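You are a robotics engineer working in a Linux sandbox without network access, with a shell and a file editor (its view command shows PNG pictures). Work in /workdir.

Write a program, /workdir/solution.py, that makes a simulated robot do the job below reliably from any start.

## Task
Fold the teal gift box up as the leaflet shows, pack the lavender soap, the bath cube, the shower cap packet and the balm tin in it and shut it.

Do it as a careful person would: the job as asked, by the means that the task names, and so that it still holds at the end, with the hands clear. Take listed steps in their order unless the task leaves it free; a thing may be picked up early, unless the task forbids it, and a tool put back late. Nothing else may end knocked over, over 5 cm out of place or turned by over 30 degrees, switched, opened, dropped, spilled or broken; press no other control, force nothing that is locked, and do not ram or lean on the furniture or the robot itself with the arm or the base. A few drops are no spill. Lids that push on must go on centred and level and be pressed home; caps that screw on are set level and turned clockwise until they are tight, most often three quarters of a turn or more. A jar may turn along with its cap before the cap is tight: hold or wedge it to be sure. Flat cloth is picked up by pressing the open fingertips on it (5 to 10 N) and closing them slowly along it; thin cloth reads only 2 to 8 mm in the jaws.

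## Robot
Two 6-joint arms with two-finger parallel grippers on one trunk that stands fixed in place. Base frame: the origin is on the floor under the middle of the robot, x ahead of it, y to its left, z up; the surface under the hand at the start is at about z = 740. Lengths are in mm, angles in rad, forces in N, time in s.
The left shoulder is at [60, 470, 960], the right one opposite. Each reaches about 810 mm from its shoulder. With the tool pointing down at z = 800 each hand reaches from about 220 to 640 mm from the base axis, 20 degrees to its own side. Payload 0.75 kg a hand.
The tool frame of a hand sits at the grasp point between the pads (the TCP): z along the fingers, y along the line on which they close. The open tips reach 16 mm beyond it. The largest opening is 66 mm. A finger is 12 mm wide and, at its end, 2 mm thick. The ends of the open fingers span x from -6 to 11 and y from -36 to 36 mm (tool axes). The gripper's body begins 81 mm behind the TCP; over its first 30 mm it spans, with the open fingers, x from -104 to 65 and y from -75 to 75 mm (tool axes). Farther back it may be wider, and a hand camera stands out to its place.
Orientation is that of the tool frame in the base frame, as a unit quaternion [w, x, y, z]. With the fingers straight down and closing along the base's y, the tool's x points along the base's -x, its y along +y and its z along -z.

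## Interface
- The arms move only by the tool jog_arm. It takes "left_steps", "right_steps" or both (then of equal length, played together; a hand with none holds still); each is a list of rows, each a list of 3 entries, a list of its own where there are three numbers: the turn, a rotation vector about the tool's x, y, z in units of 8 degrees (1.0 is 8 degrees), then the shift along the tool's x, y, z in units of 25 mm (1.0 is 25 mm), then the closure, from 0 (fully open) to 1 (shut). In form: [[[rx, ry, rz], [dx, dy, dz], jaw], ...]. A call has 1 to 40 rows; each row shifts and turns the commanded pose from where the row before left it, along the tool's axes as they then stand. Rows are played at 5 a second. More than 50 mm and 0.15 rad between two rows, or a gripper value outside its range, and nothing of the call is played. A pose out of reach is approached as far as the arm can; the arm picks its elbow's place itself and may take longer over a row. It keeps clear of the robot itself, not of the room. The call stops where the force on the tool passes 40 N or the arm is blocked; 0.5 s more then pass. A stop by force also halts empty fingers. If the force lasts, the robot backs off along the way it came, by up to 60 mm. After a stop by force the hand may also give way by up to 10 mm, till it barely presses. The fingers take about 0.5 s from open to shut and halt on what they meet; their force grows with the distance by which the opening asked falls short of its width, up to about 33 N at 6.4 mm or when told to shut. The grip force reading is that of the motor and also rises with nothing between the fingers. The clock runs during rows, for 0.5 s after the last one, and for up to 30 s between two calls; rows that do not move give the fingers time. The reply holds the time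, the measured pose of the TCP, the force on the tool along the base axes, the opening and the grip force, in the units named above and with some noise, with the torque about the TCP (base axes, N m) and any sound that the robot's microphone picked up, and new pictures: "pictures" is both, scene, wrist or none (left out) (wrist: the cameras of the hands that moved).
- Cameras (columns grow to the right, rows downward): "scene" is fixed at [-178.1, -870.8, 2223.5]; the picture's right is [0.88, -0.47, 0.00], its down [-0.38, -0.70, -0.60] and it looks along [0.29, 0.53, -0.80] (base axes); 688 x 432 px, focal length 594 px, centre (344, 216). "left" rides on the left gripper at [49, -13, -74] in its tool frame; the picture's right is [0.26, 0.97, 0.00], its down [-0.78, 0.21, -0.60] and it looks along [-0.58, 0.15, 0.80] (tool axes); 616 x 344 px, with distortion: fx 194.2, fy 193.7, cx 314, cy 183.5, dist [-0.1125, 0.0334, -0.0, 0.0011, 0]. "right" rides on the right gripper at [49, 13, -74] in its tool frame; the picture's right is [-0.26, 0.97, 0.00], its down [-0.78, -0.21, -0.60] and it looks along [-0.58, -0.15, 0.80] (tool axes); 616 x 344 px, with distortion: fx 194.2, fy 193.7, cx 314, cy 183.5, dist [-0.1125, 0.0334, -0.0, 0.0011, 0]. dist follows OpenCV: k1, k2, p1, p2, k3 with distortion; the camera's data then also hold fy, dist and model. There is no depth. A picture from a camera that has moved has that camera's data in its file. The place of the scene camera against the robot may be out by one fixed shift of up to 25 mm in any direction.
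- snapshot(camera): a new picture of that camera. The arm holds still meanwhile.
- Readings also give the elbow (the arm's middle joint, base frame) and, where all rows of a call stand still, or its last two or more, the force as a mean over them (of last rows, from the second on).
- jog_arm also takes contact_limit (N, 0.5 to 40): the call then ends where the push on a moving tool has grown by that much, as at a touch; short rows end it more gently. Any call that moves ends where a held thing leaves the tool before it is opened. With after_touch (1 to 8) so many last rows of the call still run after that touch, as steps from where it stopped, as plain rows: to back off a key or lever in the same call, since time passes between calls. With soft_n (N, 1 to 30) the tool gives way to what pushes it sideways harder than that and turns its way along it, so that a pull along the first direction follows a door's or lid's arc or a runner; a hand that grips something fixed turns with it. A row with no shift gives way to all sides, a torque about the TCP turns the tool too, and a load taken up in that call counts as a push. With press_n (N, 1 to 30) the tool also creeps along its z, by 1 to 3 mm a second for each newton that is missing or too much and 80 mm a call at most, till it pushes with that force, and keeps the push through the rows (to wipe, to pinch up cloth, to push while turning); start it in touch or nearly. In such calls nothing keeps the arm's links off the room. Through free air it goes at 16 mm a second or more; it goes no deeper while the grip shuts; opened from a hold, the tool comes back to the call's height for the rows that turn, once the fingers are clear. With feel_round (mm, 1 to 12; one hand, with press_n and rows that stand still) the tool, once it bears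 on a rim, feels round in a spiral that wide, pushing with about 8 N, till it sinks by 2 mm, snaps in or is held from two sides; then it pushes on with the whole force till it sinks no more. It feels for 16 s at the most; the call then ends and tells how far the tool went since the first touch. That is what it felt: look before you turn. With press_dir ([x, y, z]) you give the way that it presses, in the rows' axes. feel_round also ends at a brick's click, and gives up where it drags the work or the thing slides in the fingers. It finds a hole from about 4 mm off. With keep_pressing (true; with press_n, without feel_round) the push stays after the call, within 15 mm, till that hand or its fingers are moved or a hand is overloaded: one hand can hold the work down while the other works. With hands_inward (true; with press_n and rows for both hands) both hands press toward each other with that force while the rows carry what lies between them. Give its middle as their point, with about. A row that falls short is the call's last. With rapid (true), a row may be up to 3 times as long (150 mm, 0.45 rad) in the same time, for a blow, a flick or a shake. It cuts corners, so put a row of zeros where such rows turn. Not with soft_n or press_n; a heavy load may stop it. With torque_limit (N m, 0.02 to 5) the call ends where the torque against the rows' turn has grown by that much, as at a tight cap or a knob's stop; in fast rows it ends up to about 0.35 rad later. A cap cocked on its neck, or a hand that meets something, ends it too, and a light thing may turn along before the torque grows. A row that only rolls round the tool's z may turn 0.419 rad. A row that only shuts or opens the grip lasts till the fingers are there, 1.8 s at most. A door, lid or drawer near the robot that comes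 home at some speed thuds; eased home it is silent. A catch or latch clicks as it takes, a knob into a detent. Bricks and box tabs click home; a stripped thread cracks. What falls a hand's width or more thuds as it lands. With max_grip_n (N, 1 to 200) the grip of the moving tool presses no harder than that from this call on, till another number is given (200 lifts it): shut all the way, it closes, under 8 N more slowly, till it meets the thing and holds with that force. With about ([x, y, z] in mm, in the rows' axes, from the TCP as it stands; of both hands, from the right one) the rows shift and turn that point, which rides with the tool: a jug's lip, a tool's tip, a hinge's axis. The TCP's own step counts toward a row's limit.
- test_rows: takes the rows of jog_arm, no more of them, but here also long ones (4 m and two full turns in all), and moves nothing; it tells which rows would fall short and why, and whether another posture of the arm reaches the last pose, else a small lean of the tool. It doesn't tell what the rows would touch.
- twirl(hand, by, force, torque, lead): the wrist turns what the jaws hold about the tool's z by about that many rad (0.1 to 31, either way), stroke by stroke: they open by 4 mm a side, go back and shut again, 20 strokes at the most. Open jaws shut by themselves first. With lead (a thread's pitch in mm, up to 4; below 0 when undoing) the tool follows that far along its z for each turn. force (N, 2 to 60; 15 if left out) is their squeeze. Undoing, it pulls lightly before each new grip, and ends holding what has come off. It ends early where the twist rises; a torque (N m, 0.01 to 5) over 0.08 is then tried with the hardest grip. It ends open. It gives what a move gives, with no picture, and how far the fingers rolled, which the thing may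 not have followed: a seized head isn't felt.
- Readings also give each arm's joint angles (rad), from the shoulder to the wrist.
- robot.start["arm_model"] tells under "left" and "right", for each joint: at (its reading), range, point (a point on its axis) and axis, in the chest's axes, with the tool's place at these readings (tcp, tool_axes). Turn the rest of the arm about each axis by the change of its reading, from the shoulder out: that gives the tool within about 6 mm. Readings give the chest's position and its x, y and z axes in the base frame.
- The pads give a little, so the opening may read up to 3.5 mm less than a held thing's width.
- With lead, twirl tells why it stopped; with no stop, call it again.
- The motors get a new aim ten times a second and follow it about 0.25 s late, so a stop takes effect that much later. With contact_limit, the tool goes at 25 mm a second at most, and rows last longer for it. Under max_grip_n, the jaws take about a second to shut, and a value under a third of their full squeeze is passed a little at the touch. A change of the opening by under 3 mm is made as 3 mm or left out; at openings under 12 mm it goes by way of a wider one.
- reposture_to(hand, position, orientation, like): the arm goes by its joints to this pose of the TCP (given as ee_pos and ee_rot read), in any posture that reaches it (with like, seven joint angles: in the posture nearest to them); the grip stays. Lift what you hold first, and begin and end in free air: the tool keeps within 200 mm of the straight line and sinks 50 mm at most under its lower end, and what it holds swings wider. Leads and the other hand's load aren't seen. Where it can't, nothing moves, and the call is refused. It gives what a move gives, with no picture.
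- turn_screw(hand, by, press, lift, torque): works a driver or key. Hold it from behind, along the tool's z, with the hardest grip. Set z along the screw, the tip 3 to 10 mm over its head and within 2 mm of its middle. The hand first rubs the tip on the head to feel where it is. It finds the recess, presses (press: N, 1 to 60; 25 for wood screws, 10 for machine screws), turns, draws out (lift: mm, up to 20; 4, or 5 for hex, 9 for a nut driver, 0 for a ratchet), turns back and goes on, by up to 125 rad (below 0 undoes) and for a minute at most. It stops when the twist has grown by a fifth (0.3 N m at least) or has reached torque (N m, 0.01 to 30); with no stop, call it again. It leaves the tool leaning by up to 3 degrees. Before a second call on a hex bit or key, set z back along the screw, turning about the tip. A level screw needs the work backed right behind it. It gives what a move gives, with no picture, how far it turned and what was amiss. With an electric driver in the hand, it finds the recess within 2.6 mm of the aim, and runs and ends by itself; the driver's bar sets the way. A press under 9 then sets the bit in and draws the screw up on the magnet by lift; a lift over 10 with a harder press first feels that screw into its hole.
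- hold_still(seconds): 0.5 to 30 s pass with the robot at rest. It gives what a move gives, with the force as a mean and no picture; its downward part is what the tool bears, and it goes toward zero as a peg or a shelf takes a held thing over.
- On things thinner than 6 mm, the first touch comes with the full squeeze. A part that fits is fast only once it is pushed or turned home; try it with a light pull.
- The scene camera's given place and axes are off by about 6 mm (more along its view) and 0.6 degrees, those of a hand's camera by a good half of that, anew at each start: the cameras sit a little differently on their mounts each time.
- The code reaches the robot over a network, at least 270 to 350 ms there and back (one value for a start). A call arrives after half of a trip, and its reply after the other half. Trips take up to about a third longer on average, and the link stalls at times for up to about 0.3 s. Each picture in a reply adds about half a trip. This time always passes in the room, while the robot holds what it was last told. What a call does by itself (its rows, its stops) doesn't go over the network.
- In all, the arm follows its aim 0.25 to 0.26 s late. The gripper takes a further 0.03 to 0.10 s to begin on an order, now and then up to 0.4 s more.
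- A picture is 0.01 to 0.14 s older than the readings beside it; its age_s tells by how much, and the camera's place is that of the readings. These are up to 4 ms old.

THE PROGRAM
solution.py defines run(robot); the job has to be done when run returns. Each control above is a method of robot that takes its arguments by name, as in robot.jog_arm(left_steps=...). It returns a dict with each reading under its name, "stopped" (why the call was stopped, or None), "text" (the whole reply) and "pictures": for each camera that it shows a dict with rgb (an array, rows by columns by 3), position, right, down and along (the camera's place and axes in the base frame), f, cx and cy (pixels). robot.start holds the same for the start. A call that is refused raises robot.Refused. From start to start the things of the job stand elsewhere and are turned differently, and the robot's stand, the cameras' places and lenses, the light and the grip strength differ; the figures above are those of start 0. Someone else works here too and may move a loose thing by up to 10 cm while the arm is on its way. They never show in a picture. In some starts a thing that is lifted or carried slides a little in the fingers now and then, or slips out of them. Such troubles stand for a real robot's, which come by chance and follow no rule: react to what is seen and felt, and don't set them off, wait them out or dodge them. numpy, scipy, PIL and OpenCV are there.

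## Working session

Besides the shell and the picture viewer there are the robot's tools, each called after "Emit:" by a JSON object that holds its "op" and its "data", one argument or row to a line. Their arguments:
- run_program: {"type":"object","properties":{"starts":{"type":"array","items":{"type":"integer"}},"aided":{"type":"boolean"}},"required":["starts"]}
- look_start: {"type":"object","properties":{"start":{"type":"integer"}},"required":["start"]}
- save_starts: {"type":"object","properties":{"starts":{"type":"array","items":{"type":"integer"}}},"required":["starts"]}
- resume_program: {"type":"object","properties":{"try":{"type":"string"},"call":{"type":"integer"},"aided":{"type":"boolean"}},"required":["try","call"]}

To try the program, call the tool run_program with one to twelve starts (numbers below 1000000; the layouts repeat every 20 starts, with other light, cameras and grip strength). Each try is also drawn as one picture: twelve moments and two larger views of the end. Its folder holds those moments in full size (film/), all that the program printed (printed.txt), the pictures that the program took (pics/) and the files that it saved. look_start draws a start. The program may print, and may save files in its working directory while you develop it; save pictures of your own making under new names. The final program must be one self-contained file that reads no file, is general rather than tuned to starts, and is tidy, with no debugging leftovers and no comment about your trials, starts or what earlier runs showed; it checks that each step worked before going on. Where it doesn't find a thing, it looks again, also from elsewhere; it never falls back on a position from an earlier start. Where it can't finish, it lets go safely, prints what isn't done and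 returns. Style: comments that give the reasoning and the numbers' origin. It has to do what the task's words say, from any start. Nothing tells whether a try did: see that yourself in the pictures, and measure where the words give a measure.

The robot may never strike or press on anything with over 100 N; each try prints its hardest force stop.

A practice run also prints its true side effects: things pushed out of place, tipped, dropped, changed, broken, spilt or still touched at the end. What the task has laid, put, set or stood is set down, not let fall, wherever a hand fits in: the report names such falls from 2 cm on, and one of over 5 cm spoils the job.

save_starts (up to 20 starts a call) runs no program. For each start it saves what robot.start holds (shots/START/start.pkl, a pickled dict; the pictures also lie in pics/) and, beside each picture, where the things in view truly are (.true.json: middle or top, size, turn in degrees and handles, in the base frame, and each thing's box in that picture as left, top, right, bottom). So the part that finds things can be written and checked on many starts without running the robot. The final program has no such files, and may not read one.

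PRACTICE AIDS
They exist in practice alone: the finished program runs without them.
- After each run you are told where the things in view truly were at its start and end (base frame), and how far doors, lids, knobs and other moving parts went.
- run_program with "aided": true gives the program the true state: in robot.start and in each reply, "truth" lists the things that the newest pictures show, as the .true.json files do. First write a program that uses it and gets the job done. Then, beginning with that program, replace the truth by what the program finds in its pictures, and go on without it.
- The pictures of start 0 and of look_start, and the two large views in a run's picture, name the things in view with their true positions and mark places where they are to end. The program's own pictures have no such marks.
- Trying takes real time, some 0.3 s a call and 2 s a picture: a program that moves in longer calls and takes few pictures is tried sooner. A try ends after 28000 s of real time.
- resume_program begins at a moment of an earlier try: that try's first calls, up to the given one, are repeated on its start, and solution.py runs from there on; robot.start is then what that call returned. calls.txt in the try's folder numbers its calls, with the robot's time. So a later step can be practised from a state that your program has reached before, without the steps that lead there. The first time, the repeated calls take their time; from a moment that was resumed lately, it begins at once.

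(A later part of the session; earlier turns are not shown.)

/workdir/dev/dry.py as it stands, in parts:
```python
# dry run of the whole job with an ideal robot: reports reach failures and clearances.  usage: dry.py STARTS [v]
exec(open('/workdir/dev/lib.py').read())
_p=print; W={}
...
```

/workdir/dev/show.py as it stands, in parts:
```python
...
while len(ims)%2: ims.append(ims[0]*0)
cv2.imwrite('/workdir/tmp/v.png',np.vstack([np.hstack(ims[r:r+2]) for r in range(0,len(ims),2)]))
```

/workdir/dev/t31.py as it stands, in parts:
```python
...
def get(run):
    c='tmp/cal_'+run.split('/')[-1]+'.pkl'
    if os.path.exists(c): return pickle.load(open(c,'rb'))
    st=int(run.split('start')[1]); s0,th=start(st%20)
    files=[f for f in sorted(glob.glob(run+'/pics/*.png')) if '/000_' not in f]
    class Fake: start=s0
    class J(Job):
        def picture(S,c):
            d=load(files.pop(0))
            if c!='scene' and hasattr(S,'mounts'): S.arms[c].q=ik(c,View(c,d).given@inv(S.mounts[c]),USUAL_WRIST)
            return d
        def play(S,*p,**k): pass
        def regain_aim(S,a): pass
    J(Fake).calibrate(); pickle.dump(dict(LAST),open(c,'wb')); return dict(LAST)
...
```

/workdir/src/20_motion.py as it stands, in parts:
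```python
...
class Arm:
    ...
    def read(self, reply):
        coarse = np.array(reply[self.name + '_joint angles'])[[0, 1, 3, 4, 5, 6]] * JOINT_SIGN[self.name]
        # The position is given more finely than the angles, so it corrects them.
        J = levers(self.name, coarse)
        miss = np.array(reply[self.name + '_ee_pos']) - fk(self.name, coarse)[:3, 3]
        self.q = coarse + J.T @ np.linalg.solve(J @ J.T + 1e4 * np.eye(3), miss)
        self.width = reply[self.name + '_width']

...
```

Emit:
{"op": "run_program", "data": {
  "starts": [1000,1021,1042,1063,1084,1105]
}}

```text
start 1000: the program ran to its end; ended at 1712 s after 510 calls; force stops 1, the hardest at 40 N; side effects: none; picture: runs/071_start1000/film.png
truly, at the start (base frame, mm): teal gift box middle [371.0, 22.0, 741.0], turned -149.0 degrees; lavender soap middle [511.0, 389.0, 751.0], turned -59.0 degrees; teal gift box inside top [371.0, 21.0, 742.0], turned -149.0 degrees; bath cube middle [369.0, -318.0, 752.0], turned 39.0 degrees; shower cap packet middle [520.0, -380.0, 749.0], turned -158.0 degrees; balm tin middle [269.0, 344.0, 750.0], turned 25.0 degrees; teal gift box right lid wing middle [382.0, -217.0, 741.0], turned to 0.0 degrees (shut 90.0, open 0.0); teal gift box front wall middle [317.0, 113.0, 741.0], turned to -0.0 degrees (shut 90.0, open 0.0); teal gift box wall top middle [302.0, 138.0, 741.0], turned to -0.0 degrees (shut 90.0, open 0.0); teal gift box inner wall middle [288.0, 162.0, 741.0], turned to -0.0 degrees (shut 90.0, open 0.0); teal gift box right back ear middle [320.0, -130.0, 741.0], turned to 0.0 degrees (shut 90.0, open 0.0); teal gift box lid middle [477.0, -156.0, 741.0], turned to 0.0 degrees (shut 90.0, open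 0.0); teal gift box left front ear middle [421.0, 176.0, 741.0], turned to -0.0 degrees (shut 90.0, open 0.0); teal gift box back wall middle [425.0, -68.0, 741.0], turned to -0.0 degrees (shut 90.0, open 0.0); teal gift box right front ear middle [212.0, 52.0, 741.0], turned to -0.0 degrees (shut 90.0, open 0.0); teal gift box lid flap middle [527.0, -240.0, 741.0], turned to 0.0 degrees (shut 90.0, open 0.0)
truly, at the end (base frame, mm): teal gift box wall top middle [381.0, 148.0, 793.0], turned to 84.3 degrees (shut 90.0, open 0.0); teal gift box front wall middle [381.0, 150.0, 767.0], turned to 89.5 degrees (shut 90.0, open 0.0); teal gift box lid flap middle [382.0, 142.0, 776.0], turned to 89.2 degrees (shut 90.0, open 0.0); teal gift box lid middle [388.0, 65.0, 795.0], turned to 90.4 degrees (shut 90.0, open 0.0); teal gift box left side middle [484.0, 79.0, 767.0], turned to 89.2 degrees (shut 90.0, open 0.0); teal gift box back wall middle [394.0, -10.0, 767.0], turned to 87.8 degrees (shut 90.0, open 0.0)
truly, parts that move: teal gift box right lid wing turns from 90 (shut) to 0 (open) degrees: 0 at the start, -0.6 to 172 on the way, 97.4 at the end; teal gift box front wall turns from 90 (shut) to 0 (open) degrees: -0 at the start, -0.4 to 90.6 on the way, 89.5 at the end; teal gift box wall top turns from 90 (shut) to 0 (open) degrees: -0 at the start, -0 to 87.9 on the way, 84.3 at the end; teal gift box inner wall turns from 90 (shut) to 0 (open) degrees: -0 at the start, -0 to 138.8 on the way, 94.9 at the end; teal gift box right back ear turns from 90 (shut) to 0 (open) degrees: 0 at the start, -27.7 to 157.1 on the way, 91.6 at the end; teal gift box lid turns from 90 (shut) to 0 (open) degrees: 0 at the start, -3 to 90.4 on the way, 90.4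 at the end; teal gift box left front ear turns from 90 (shut) to 0 (open) degrees: -0 at the start, -22.3 to 146.2 on the way, 89.6 at the end; teal gift box back wall turns from 90 (shut) to 0 (open) degrees: -0 at the start, -1.5 to 90.5 on the way, 87.8 at the end
Trying again: a move was cut short: stopped in row 6 (right hand): the force on the tool passed its limit at 40 N (the readings are from after the stop); the commanded pose is now the measured one
The box is folded, packed and shut.

start 1021: the program ran to its end; ended at 1715 s after 508 calls; force stops 0; side effects: none; picture: runs/071_start1021/film.png
truly, at the start (base frame, mm): teal gift box middle [472.0, 66.0, 741.0], turned 170.0 degrees; lavender soap middle [581.0, 322.0, 751.0], turned -24.0 degrees; teal gift box inside top [472.0, 64.0, 742.0], turned 170.0 degrees; bath cube middle [322.0, -291.0, 752.0], turned 125.0 degrees; shower cap packet middle [403.0, -358.0, 749.0], turned -79.0 degrees; balm tin middle [300.0, 267.0, 750.0], turned 38.0 degrees; teal gift box right front ear middle [370.0, 191.0, 741.0], turned to -0.0 degrees (shut 90.0, open 0.0); teal gift box right side middle [351.0, 86.0, 741.0], turned to 0.0 degrees (shut 90.0, open 0.0); teal gift box right lid wing middle [325.0, -124.0, 741.0], turned to 0.0 degrees (shut 90.0, open 0.0); teal gift box wall top middle [495.0, 198.0, 741.0], turned to -0.0 degrees (shut 90.0, open 0.0); teal gift box front wall middle [490.0, 170.0, 741.0], turned to -0.0 degrees (shut 90.0, open 0.0); teal gift box inner wall middle [499.0, 225.0, 741.0], turned to -0.0 degrees (shut 90.0, open 0.0); teal gift box lid middle [436.0, -139.0, 741.0], turned to 0.0 degrees (shut 90.0, open 0.0); teal gift box lid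 flap middle [420.0, -236.0, 741.0], turned to 0.0 degrees (shut 90.0, open 0.0); teal gift box right back ear middle [334.0, -17.0, 741.0], turned to 0.0 degrees (shut 90.0, open 0.0); teal gift box back wall middle [454.0, -39.0, 741.0], turned to -0.0 degrees (shut 90.0, open 0.0)
truly, at the end (base frame, mm): teal gift box wall top middle [393.0, 142.0, 793.0], turned to 84.1 degrees (shut 90.0, open 0.0); teal gift box front wall middle [393.0, 145.0, 767.0], turned to 89.5 degrees (shut 90.0, open 0.0); teal gift box lid flap middle [394.0, 136.0, 774.0], turned to 88.8 degrees (shut 90.0, open 0.0); teal gift box right side middle [303.0, 57.0, 767.0], turned to 89.2 degrees (shut 90.0, open 0.0); teal gift box lid middle [400.0, 59.0, 795.0], turned to 90.9 degrees (shut 90.0, open 0.0); teal gift box left side middle [496.0, 73.0, 767.0], turned to 89.2 degrees (shut 90.0, open 0.0); teal gift box back wall middle [406.0, -15.0, 767.0], turned to 87.8 degrees (shut 90.0, open 0.0)
truly, parts that move: teal gift box right front ear turns from 90 (shut) to 0 (open) degrees: -0 at the start, -27.7 to 147.6 on the way, 89.6 at the end; teal gift box right side turns from 90 (shut) to 0 (open) degrees: 0 at the start, 0 to 149.8 on the way, 89.2 at the end; teal gift box right lid wing turns from 90 (shut) to 0 (open) degrees: 0 at the start, 0 to 172 on the way, 97.7 at the end; teal gift box wall top turns from 90 (shut) to 0 (open) degrees: -0 at the start, -0 to 88.1 on the way, 84.1 at the end; teal gift box front wall turns from 90 (shut) to 0 (open) degrees: -0 at the start, -0.2 to 90.5 on the way, 89.5 at the end; teal gift box inner wall turns from 90 (shut) to 0 (open) degrees: -0 at the start, -0.2 to 134.8 on the way, 95 at the end; teal gift box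 lid turns from 90 (shut) to 0 (open) degrees: 0 at the start, -6 to 90.9 on the way, 90.9 at the end; teal gift box lid flap turns from 90 (shut) to 0 (open) degrees: 0 at the start, -6 to 135.4 on the way, 88.8 at the end
The box is folded, packed and shut.

start 1042: the program ran to its end; ended at 1827 s after 538 calls; force stops 0; side effects: none; picture: runs/071_start1042/film.png
truly, at the start (base frame, mm): teal gift box middle [352.0, -44.0, 741.0], turned -178.0 degrees; lavender soap middle [286.0, 356.0, 751.0], turned -52.0 degrees; teal gift box inside top [352.0, -45.0, 742.0], turned -178.0 degrees; bath cube middle [596.0, -532.0, 752.0], turned -82.0 degrees; shower cap packet middle [376.0, -458.0, 749.0], turned -177.0 degrees; balm tin middle [555.0, 300.0, 750.0], turned 118.0 degrees; teal gift box inner wall middle [346.0, 118.0, 741.0], turned to -0.0 degrees (shut 90.0, open 0.0); teal gift box wall top middle [347.0, 90.0, 741.0], turned to -0.0 degrees (shut 90.0, open 0.0); teal gift box front wall middle [348.0, 62.0, 741.0], turned to -0.0 degrees (shut 90.0, open 0.0); teal gift box right front ear middle [227.0, 58.0, 741.0], turned to -0.0 degrees (shut 90.0, open 0.0); teal gift box left front ear middle [470.0, 67.0, 741.0], turned to -0.0 degrees (shut 90.0, open 0.0); teal gift box lid middle [360.0, -251.0, 741.0], turned to 0.0 degrees (shut 90.0, open 0.0); teal gift box back wall middle [356.0, -149.0, 741.0], turned to -0.0 degrees (shut 90.0, open 0.0); teal gift box right lid wing middle [247.0, -259.0, 741.0], turned to 0.0 degrees (shut 90.0, open 0.0); teal gift box left lid wing middle [472.0, -251.0, 741.0], turned to 0.0 degrees (shut 90.0, open 0.0); teal gift box right back ear middle [234.0, -153.0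, 741.0], turned to 0.0 degrees (shut 90.0, open 0.0)
truly, at the end (base frame, mm): teal gift box wall top middle [387.0, 126.0, 793.0], turned to 83.4 degrees (shut 90.0, open 0.0); teal gift box front wall middle [387.0, 128.0, 767.0], turned to 89.5 degrees (shut 90.0, open 0.0); teal gift box lid flap middle [387.0, 120.0, 774.0], turned to 88.6 degrees (shut 90.0, open 0.0); teal gift box inner wall middle [387.0, 123.0, 768.0], turned to 95.7 degrees (shut 90.0, open 0.0); teal gift box right lid wing middle [300.0, 44.0, 774.0], turned to 97.9 degrees (shut 90.0, open 0.0); teal gift box right side middle [293.0, 45.0, 767.0], turned to 89.3 degrees (shut 90.0, open 0.0); teal gift box lid middle [390.0, 43.0, 794.0], turned to 91.1 degrees (shut 90.0, open 0.0); teal gift box back wall middle [393.0, -32.0, 767.0], turned to 87.8 degrees (shut 90.0, open 0.0); teal gift box left side middle [486.0, 52.0, 767.0], turned to 89.3 degrees (shut 90.0, open 0.0)
truly, parts that move: teal gift box inner wall turns from 90 (shut) to 0 (open) degrees: -0 at the start, -0.1 to 135.3 on the way, 95.7 at the end; teal gift box wall top turns from 90 (shut) to 0 (open) degrees: -0 at the start, -0 to 87.3 on the way, 83.4 at the end; teal gift box front wall turns from 90 (shut) to 0 (open) degrees: -0 at the start, -0.3 to 90.5 on the way, 89.5 at the end; teal gift box right front ear turns from 90 (shut) to 0 (open) degrees: -0 at the start, -40.4 to 147.4 on the way, 89.6 at the end; teal gift box left front ear turns from 90 (shut) to 0 (open) degrees: -0 at the start, -21.7 to 146.4 on the way, 89.6 at the end; teal gift box lid turns from 90 (shut) to 0 (open) degrees: 0 at the start, -3.5 to 91.1 on the way, 91.1 at the end; teal gift box back wall turns from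 90 (shut) to 0 (open) degrees: -0 at the start, -2.1 to 90.5 on the way, 87.8 at the end; teal gift box right lid wing turns from 90 (shut) to 0 (open) degrees: 0 at the start, -0.2 to 172 on the way, 97.9 at the end
The box is folded, packed and shut.

start 1063: the program ran to its end; ended at 1792 s after 552 calls; force stops 0; side effects: none; picture: runs/071_start1063/film.png
truly, at the start (base frame, mm): teal gift box middle [407.0, 37.0, 741.0], turned 168.0 degrees; lavender soap middle [514.0, 405.0, 751.0], turned -35.0 degrees; teal gift box inside top [407.0, 36.0, 742.0], turned 168.0 degrees; bath cube middle [409.0, -344.0, 752.0], turned 161.0 degrees; shower cap packet middle [492.0, -357.0, 749.0], turned 148.0 degrees; balm tin middle [382.0, 521.0, 750.0], turned -134.0 degrees; teal gift box right back ear middle [266.0, -39.0, 741.0], turned to 0.0 degrees (shut 90.0, open 0.0); teal gift box right lid wing middle [252.0, -145.0, 741.0], turned to 0.0 degrees (shut 90.0, open 0.0); teal gift box back wall middle [385.0, -66.0, 741.0], turned to -0.0 degrees (shut 90.0, open 0.0); teal gift box right front ear middle [311.0, 167.0, 741.0], turned to -0.0 degrees (shut 90.0, open 0.0); teal gift box lid middle [363.0, -166.0, 741.0], turned to 0.0 degrees (shut 90.0, open 0.0); teal gift box right side middle [288.0, 63.0, 741.0], turned to 0.0 degrees (shut 90.0, open 0.0); teal gift box front wall middle [430.0, 141.0, 741.0], turned to -0.0 degrees (shut 90.0, open 0.0); teal gift box wall top middle [436.0, 168.0, 741.0], turned to -0.0 degrees (shut 90.0, open 0.0); teal gift box inner wall middle [442.0, 196.0, 741.0], turned to -0.0 degrees (shut 90.0, open 0.0); teal gift box lid flap middle [342.0, -261.0, 741.0], turned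 to 0.0 degrees (shut 90.0, open 0.0)
truly, at the end (base frame, mm): teal gift box wall top middle [389.0, 138.0, 793.0], turned to 84.3 degrees (shut 90.0, open 0.0); teal gift box lid flap middle [390.0, 131.0, 777.0], turned to 89.5 degrees (shut 90.0, open 0.0); teal gift box front wall middle [389.0, 140.0, 767.0], turned to 89.5 degrees (shut 90.0, open 0.0); teal gift box lid middle [393.0, 55.0, 796.0], turned to 90.0 degrees (shut 90.0, open 0.0); teal gift box right side middle [297.0, 56.0, 767.0], turned to 89.2 degrees (shut 90.0, open 0.0); teal gift box back wall middle [397.0, -20.0, 767.0], turned to 87.7 degrees (shut 90.0, open 0.0)
truly, parts that move: teal gift box right back ear turns from 90 (shut) to 0 (open) degrees: 0 at the start, -28.9 to 155.8 on the way, 91.3 at the end; teal gift box right lid wing turns from 90 (shut) to 0 (open) degrees: 0 at the start, 0 to 172 on the way, 97.7 at the end; teal gift box back wall turns from 90 (shut) to 0 (open) degrees: -0 at the start, -2.2 to 90.5 on the way, 87.7 at the end; teal gift box right front ear turns from 90 (shut) to 0 (open) degrees: -0 at the start, -29 to 148 on the way, 89.6 at the end; teal gift box lid turns from 90 (shut) to 0 (open) degrees: 0 at the start, -4.6 to 90.1 on the way, 90 at the end; teal gift box right side turns from 90 (shut) to 0 (open) degrees: 0 at the start, 0 to 150.3 on the way, 89.2 at the end; teal gift box front wall turns from 90 (shut) to 0 (open) degrees: -0 at the start, -0.2 to 90.5 on the way, 89.5 at the end; teal gift box wall top turns from 90 (shut) to 0 (open) degrees: -0 at the start, -0 to 88.6 on the way, 84.3 at the end
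The box is folded, packed and shut.

start 1084: the program ran to its end; ended at 1964 s after 599 calls; force stops 0; side effects: none; picture: runs/071_start1084/film.png
truly, at the start (base frame, mm): teal gift box middle [348.0, -30.0, 741.0], turned -155.0 degrees; lavender soap middle [408.0, 293.0, 751.0], turned -60.0 degrees; teal gift box inside top [348.0, -31.0, 742.0], turned -155.0 degrees; bath cube middle [229.0, -271.0, 752.0], turned -79.0 degrees; shower cap packet middle [476.0, -436.0, 749.0], turned 6.0 degrees; balm tin middle [285.0, 288.0, 750.0], turned 125.0 degrees; teal gift box back wall middle [393.0, -125.0, 741.0], turned to -0.0 degrees (shut 90.0, open 0.0); teal gift box lid middle [436.0, -218.0, 741.0], turned to 0.0 degrees (shut 90.0, open 0.0); teal gift box right back ear middle [282.0, -176.0, 741.0], turned to 0.0 degrees (shut 90.0, open 0.0); teal gift box right lid wing middle [335.0, -269.0, 741.0], turned to 0.0 degrees (shut 90.0, open 0.0); teal gift box inner wall middle [279.0, 117.0, 741.0], turned to -0.0 degrees (shut 90.0, open 0.0); teal gift box wall top middle [291.0, 92.0, 741.0], turned to -0.0 degrees (shut 90.0, open 0.0); teal gift box front wall middle [303.0, 66.0, 741.0], turned to -0.0 degrees (shut 90.0, open 0.0); teal gift box left front ear middle [413.0, 118.0, 741.0], turned to -0.0 degrees (shut 90.0, open 0.0); teal gift box lid flap middle [477.0, -307.0, 741.0], turned to 0.0 degrees (shut 90.0, open 0.0); teal gift box left lid wing middle [540.0, -173.0, 741.0], turned to 0.0 degrees (shut 90.0, open 0.0)
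truly, at the end (base frame, mm): teal gift box wall top middle [385.0, 143.0, 793.0], turned to 83.5 degrees (shut 90.0, open 0.0); teal gift box lid flap middle [385.0, 137.0, 776.0], turned to 89.3 degrees (shut 90.0, open 0.0); teal gift box front wall middle [385.0, 146.0, 767.0], turned to 89.5 degrees (shut 90.0, open 0.0); teal gift box right lid wing middle [301.0, 58.0, 775.0], turned to 97.4 degrees (shut 90.0, open 0.0); teal gift box lid middle [391.0, 61.0, 796.0], turned to 90.3 degrees (shut 90.0, open 0.0); teal gift box right side middle [295.0, 59.0, 767.0], turned to 89.3 degrees (shut 90.0, open 0.0); teal gift box left side middle [487.0, 73.0, 767.0], turned to 89.2 degrees (shut 90.0, open 0.0); teal gift box back wall middle [397.0, -14.0, 767.0], turned to 87.7 degrees (shut 90.0, open 0.0)
truly, parts that move: teal gift box back wall turns from 90 (shut) to 0 (open) degrees: -0 at the start, -2.4 to 90.5 on the way, 87.7 at the end; teal gift box lid turns from 90 (shut) to 0 (open) degrees: 0 at the start, -3.3 to 90.3 on the way, 90.3 at the end; teal gift box right back ear turns from 90 (shut) to 0 (open) degrees: 0 at the start, -39.9 to 154.4 on the way, 91.3 at the end; teal gift box right lid wing turns from 90 (shut) to 0 (open) degrees: 0 at the start, 0 to 172 on the way, 97.4 at the end; teal gift box inner wall turns from 90 (shut) to 0 (open) degrees: -0 at the start, -0.1 to 139.5 on the way, 95.7 at the end; teal gift box wall top turns from 90 (shut) to 0 (open) degrees: -0 at the start, -0 to 87.8 on the way, 83.5 at the end; teal gift box front wall turns from 90 (shut) to 0 (open) degrees: -0 at the start, -0.2 to 90.5 on the way, 89.5 at the end; teal gift box left front ear turns from 90 (shut) to 0 (open) degrees: -0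 at the start, -18.8 to 146.9 on the way, 89.6 at the end
The box is folded, packed and shut.

start 1105: the program ran to its end; ended at 1802 s after 548 calls; force stops 0; side effects: none; picture: runs/071_start1105/film.png
truly, at the start (base frame, mm): teal gift box middle [414.0, -45.0, 741.0], turned 163.0 degrees; lavender soap middle [543.0, 287.0, 751.0], turned 112.0 degrees; teal gift box inside top [414.0, -46.0, 742.0], turned 163.0 degrees; bath cube middle [533.0, -380.0, 752.0], turned 87.0 degrees; shower cap packet middle [551.0, -280.0, 749.0], turned 145.0 degrees; balm tin middle [423.0, 384.0, 750.0], turned -105.0 degrees; teal gift box right front ear middle [330.0, 93.0, 741.0], turned to -0.0 degrees (shut 90.0, open 0.0); teal gift box back wall middle [383.0, -146.0, 741.0], turned to -0.0 degrees (shut 90.0, open 0.0); teal gift box right back ear middle [267.0, -109.0, 741.0], turned to 0.0 degrees (shut 90.0, open 0.0); teal gift box inner wall middle [462.0, 110.0, 741.0], turned to -0.0 degrees (shut 90.0, open 0.0); teal gift box wall top middle [454.0, 84.0, 741.0], turned to -0.0 degrees (shut 90.0, open 0.0); teal gift box lid middle [353.0, -243.0, 741.0], turned to 0.0 degrees (shut 90.0, open 0.0); teal gift box front wall middle [446.0, 57.0, 741.0], turned to -0.0 degrees (shut 90.0, open 0.0); teal gift box right lid wing middle [244.0, -213.0, 741.0], turned to 0.0 degrees (shut 90.0, open 0.0); teal gift box right side middle [298.0, -9.0, 741.0], turned to 0.0 degrees (shut 90.0, open 0.0); teal gift box left back ear middle [500.0, -181.0, 741.0], turned to 0.0 degrees (shut 90.0, open 0.0)
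truly, at the end (base frame, mm): teal gift box wall top middle [382.0, 142.0, 793.0], turned to 83.7 degrees (shut 90.0, open 0.0); teal gift box front wall middle [382.0, 144.0, 767.0], turned to 89.5 degrees (shut 90.0, open 0.0); teal gift box lid flap middle [383.0, 135.0, 776.0], turned to 89.2 degrees (shut 90.0, open 0.0); teal gift box right lid wing middle [299.0, 55.0, 775.0], turned to 97.2 degrees (shut 90.0, open 0.0); teal gift box lid middle [389.0, 59.0, 795.0], turned to 90.4 degrees (shut 90.0, open 0.0); teal gift box right side middle [293.0, 56.0, 767.0], turned to 89.4 degrees (shut 90.0, open 0.0); teal gift box left side middle [485.0, 73.0, 767.0], turned to 89.3 degrees (shut 90.0, open 0.0); teal gift box back wall middle [396.0, -16.0, 767.0], turned to 87.8 degrees (shut 90.0, open 0.0)
truly, parts that move: teal gift box right front ear turns from 90 (shut) to 0 (open) degrees: -0 at the start, -29 to 90.1 on the way, 89.6 at the end; teal gift box back wall turns from 90 (shut) to 0 (open) degrees: -0 at the start, -2.2 to 90.5 on the way, 87.8 at the end; teal gift box right back ear turns from 90 (shut) to 0 (open) degrees: 0 at the start, -29 to 157 on the way, 91.8 at the end; teal gift box inner wall turns from 90 (shut) to 0 (open) degrees: -0 at the start, -0.1 to 139.8 on the way, 95.4 at the end; teal gift box wall top turns from 90 (shut) to 0 (open) degrees: -0 at the start, -0.2 to 87.7 on the way, 83.7 at the end; teal gift box lid turns from 90 (shut) to 0 (open) degrees: 0 at the start, -4.6 to 90.4 on the way, 90.4 at the end; teal gift box front wall turns from 90 (shut) to 0 (open) degrees: -0 at the start, -0.2 to 90.5 on the way, 89.5 at the end; teal gift box right lid wing turns from 90 (shut) to 0 (open) degrees: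 0 at the start, 0 to 172 on the way, 97.2 at the end
The box is folded, packed and shut.
```

```bash
cd /workdir; cat > dev/mont.py <<'E'
# usage: mont.py RUNPREFIX -> tmp/v.png : per try, the last scene picture with the lid open and the last of all
exec(open('/workdir/dev/lib.py').read())
rows=[]
for run in sorted(glob.glob('/workdir/runs/%s*'%sys.argv[1])):
    fs=sorted(glob.glob(run+'/pics/*_scene.png'),key=lambda f:int(f.split('/')[-1].split('_')[0])); cells=[]
    n=int(sys.argv[2]) if len(sys.argv)>2 else 3
    last=cv2.imread(fs[-1]); V=cv2.cvtColor(last,cv2.COLOR_BGR2HSV); m=((V[...,0]>78)&(V[...,0]<98)&(V[...,1]>150)&(V[...,2]>50)).astype('u1'); m=cv2.morphologyEx(m,cv2.MORPH_OPEN,np.ones((5,5)))
    k,l,st,c=cv2.connectedComponentsWithStats(m); c=c[1+np.argmax(st[1:,4])].astype(int); x0,y0=np.clip(c-(100,75),0,(488,292))
    for f in (fs[-n],fs[-1]):
        im=cv2.resize(((cv2.imread(f)[y0:y0+140,x0:x0+200]/255.)**.8*255).astype('u1'),None,fx=1.6,fy=1.6,interpolation=cv2.INTER_CUBIC); cv2.putText(im,run.split('start')[1],(3,14),0,.5,(0,0,255),1); cells.append(im)
    rows.append(np.hstack(cells))
while len(rows)%2: rows.append(rows[0]*0)
cv2.imwrite('/workdir/tmp/v.png',np.vstack([np.hstack(rows[r:r+2]) for r in range(0,len(rows),2)]))
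E
python3 dev/mont.py 071
```

```text
(no output)
```

View /workdir/tmp/v.png

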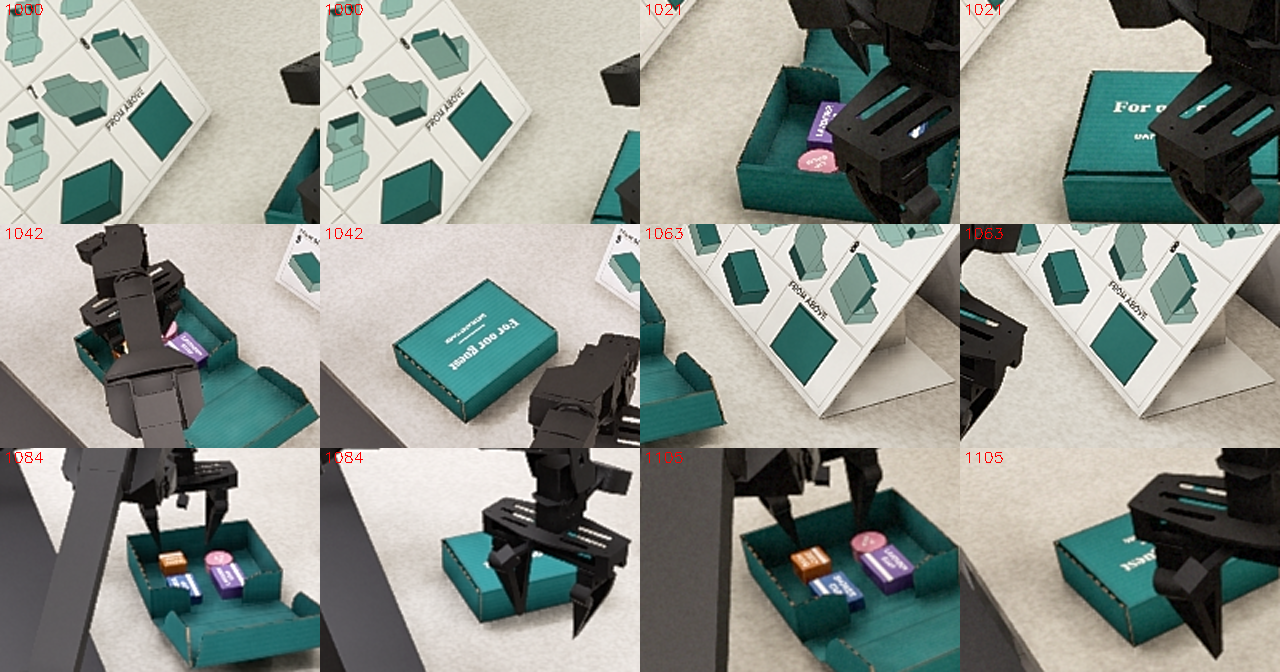

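```bash
cd /workdir; cat > dev/mont.py <<'E'
# usage: mont.py RUNPREFIX -> tmp/v.png : per try, the last hand picture that shows all four things best, and the last of all
import glob,sys,cv2,numpy as np
HUE=[(265,30,.25),(24,12,.55),(346,26,.2),(217,15,.35)]
rows=[]
for run in sorted(glob.glob('/workdir/runs/%s*'%sys.argv[1])):
    fs=sorted((f for f in glob.glob(run+'/pics/*.png') if 'scene' not in f),key=lambda f:int(f.split('/')[-1].split('_')[0])); cells=[]
    def score(f):
        h,s,v=cv2.split(cv2.cvtColor(cv2.imread(f).astype('f4'),cv2.COLOR_BGR2HSV))
        return min(cv2.erode(((abs((h-a+180)%360-180)<b)&(s>c)&(v>60)).astype('u1'),np.ones((3,3))).sum() for a,b,c in HUE)
    for f in (max(fs[-10:],key=score),fs[-1]):
        im=cv2.resize(cv2.imread(f)[:300,100:520],(315,225),interpolation=cv2.INTER_AREA); cv2.putText(im,run.split('start')[1]+' '+f.split('/')[-1][:-4],(3,14),0,.5,(0,0,255),1); cells.append(im)
    rows.append(np.hstack(cells))
while len(rows)%2: rows.append(rows[0]*0)
cv2.imwrite('/workdir/tmp/v.png',np.vstack([np.hstack(rows[r:r+2]) for r in range(0,len(rows),2)]))
E
python3 dev/mont.py 071; grep -n -i "stop\|40 N" runs/071_start1000/calls.txt | head
```

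```text
(no output)
```

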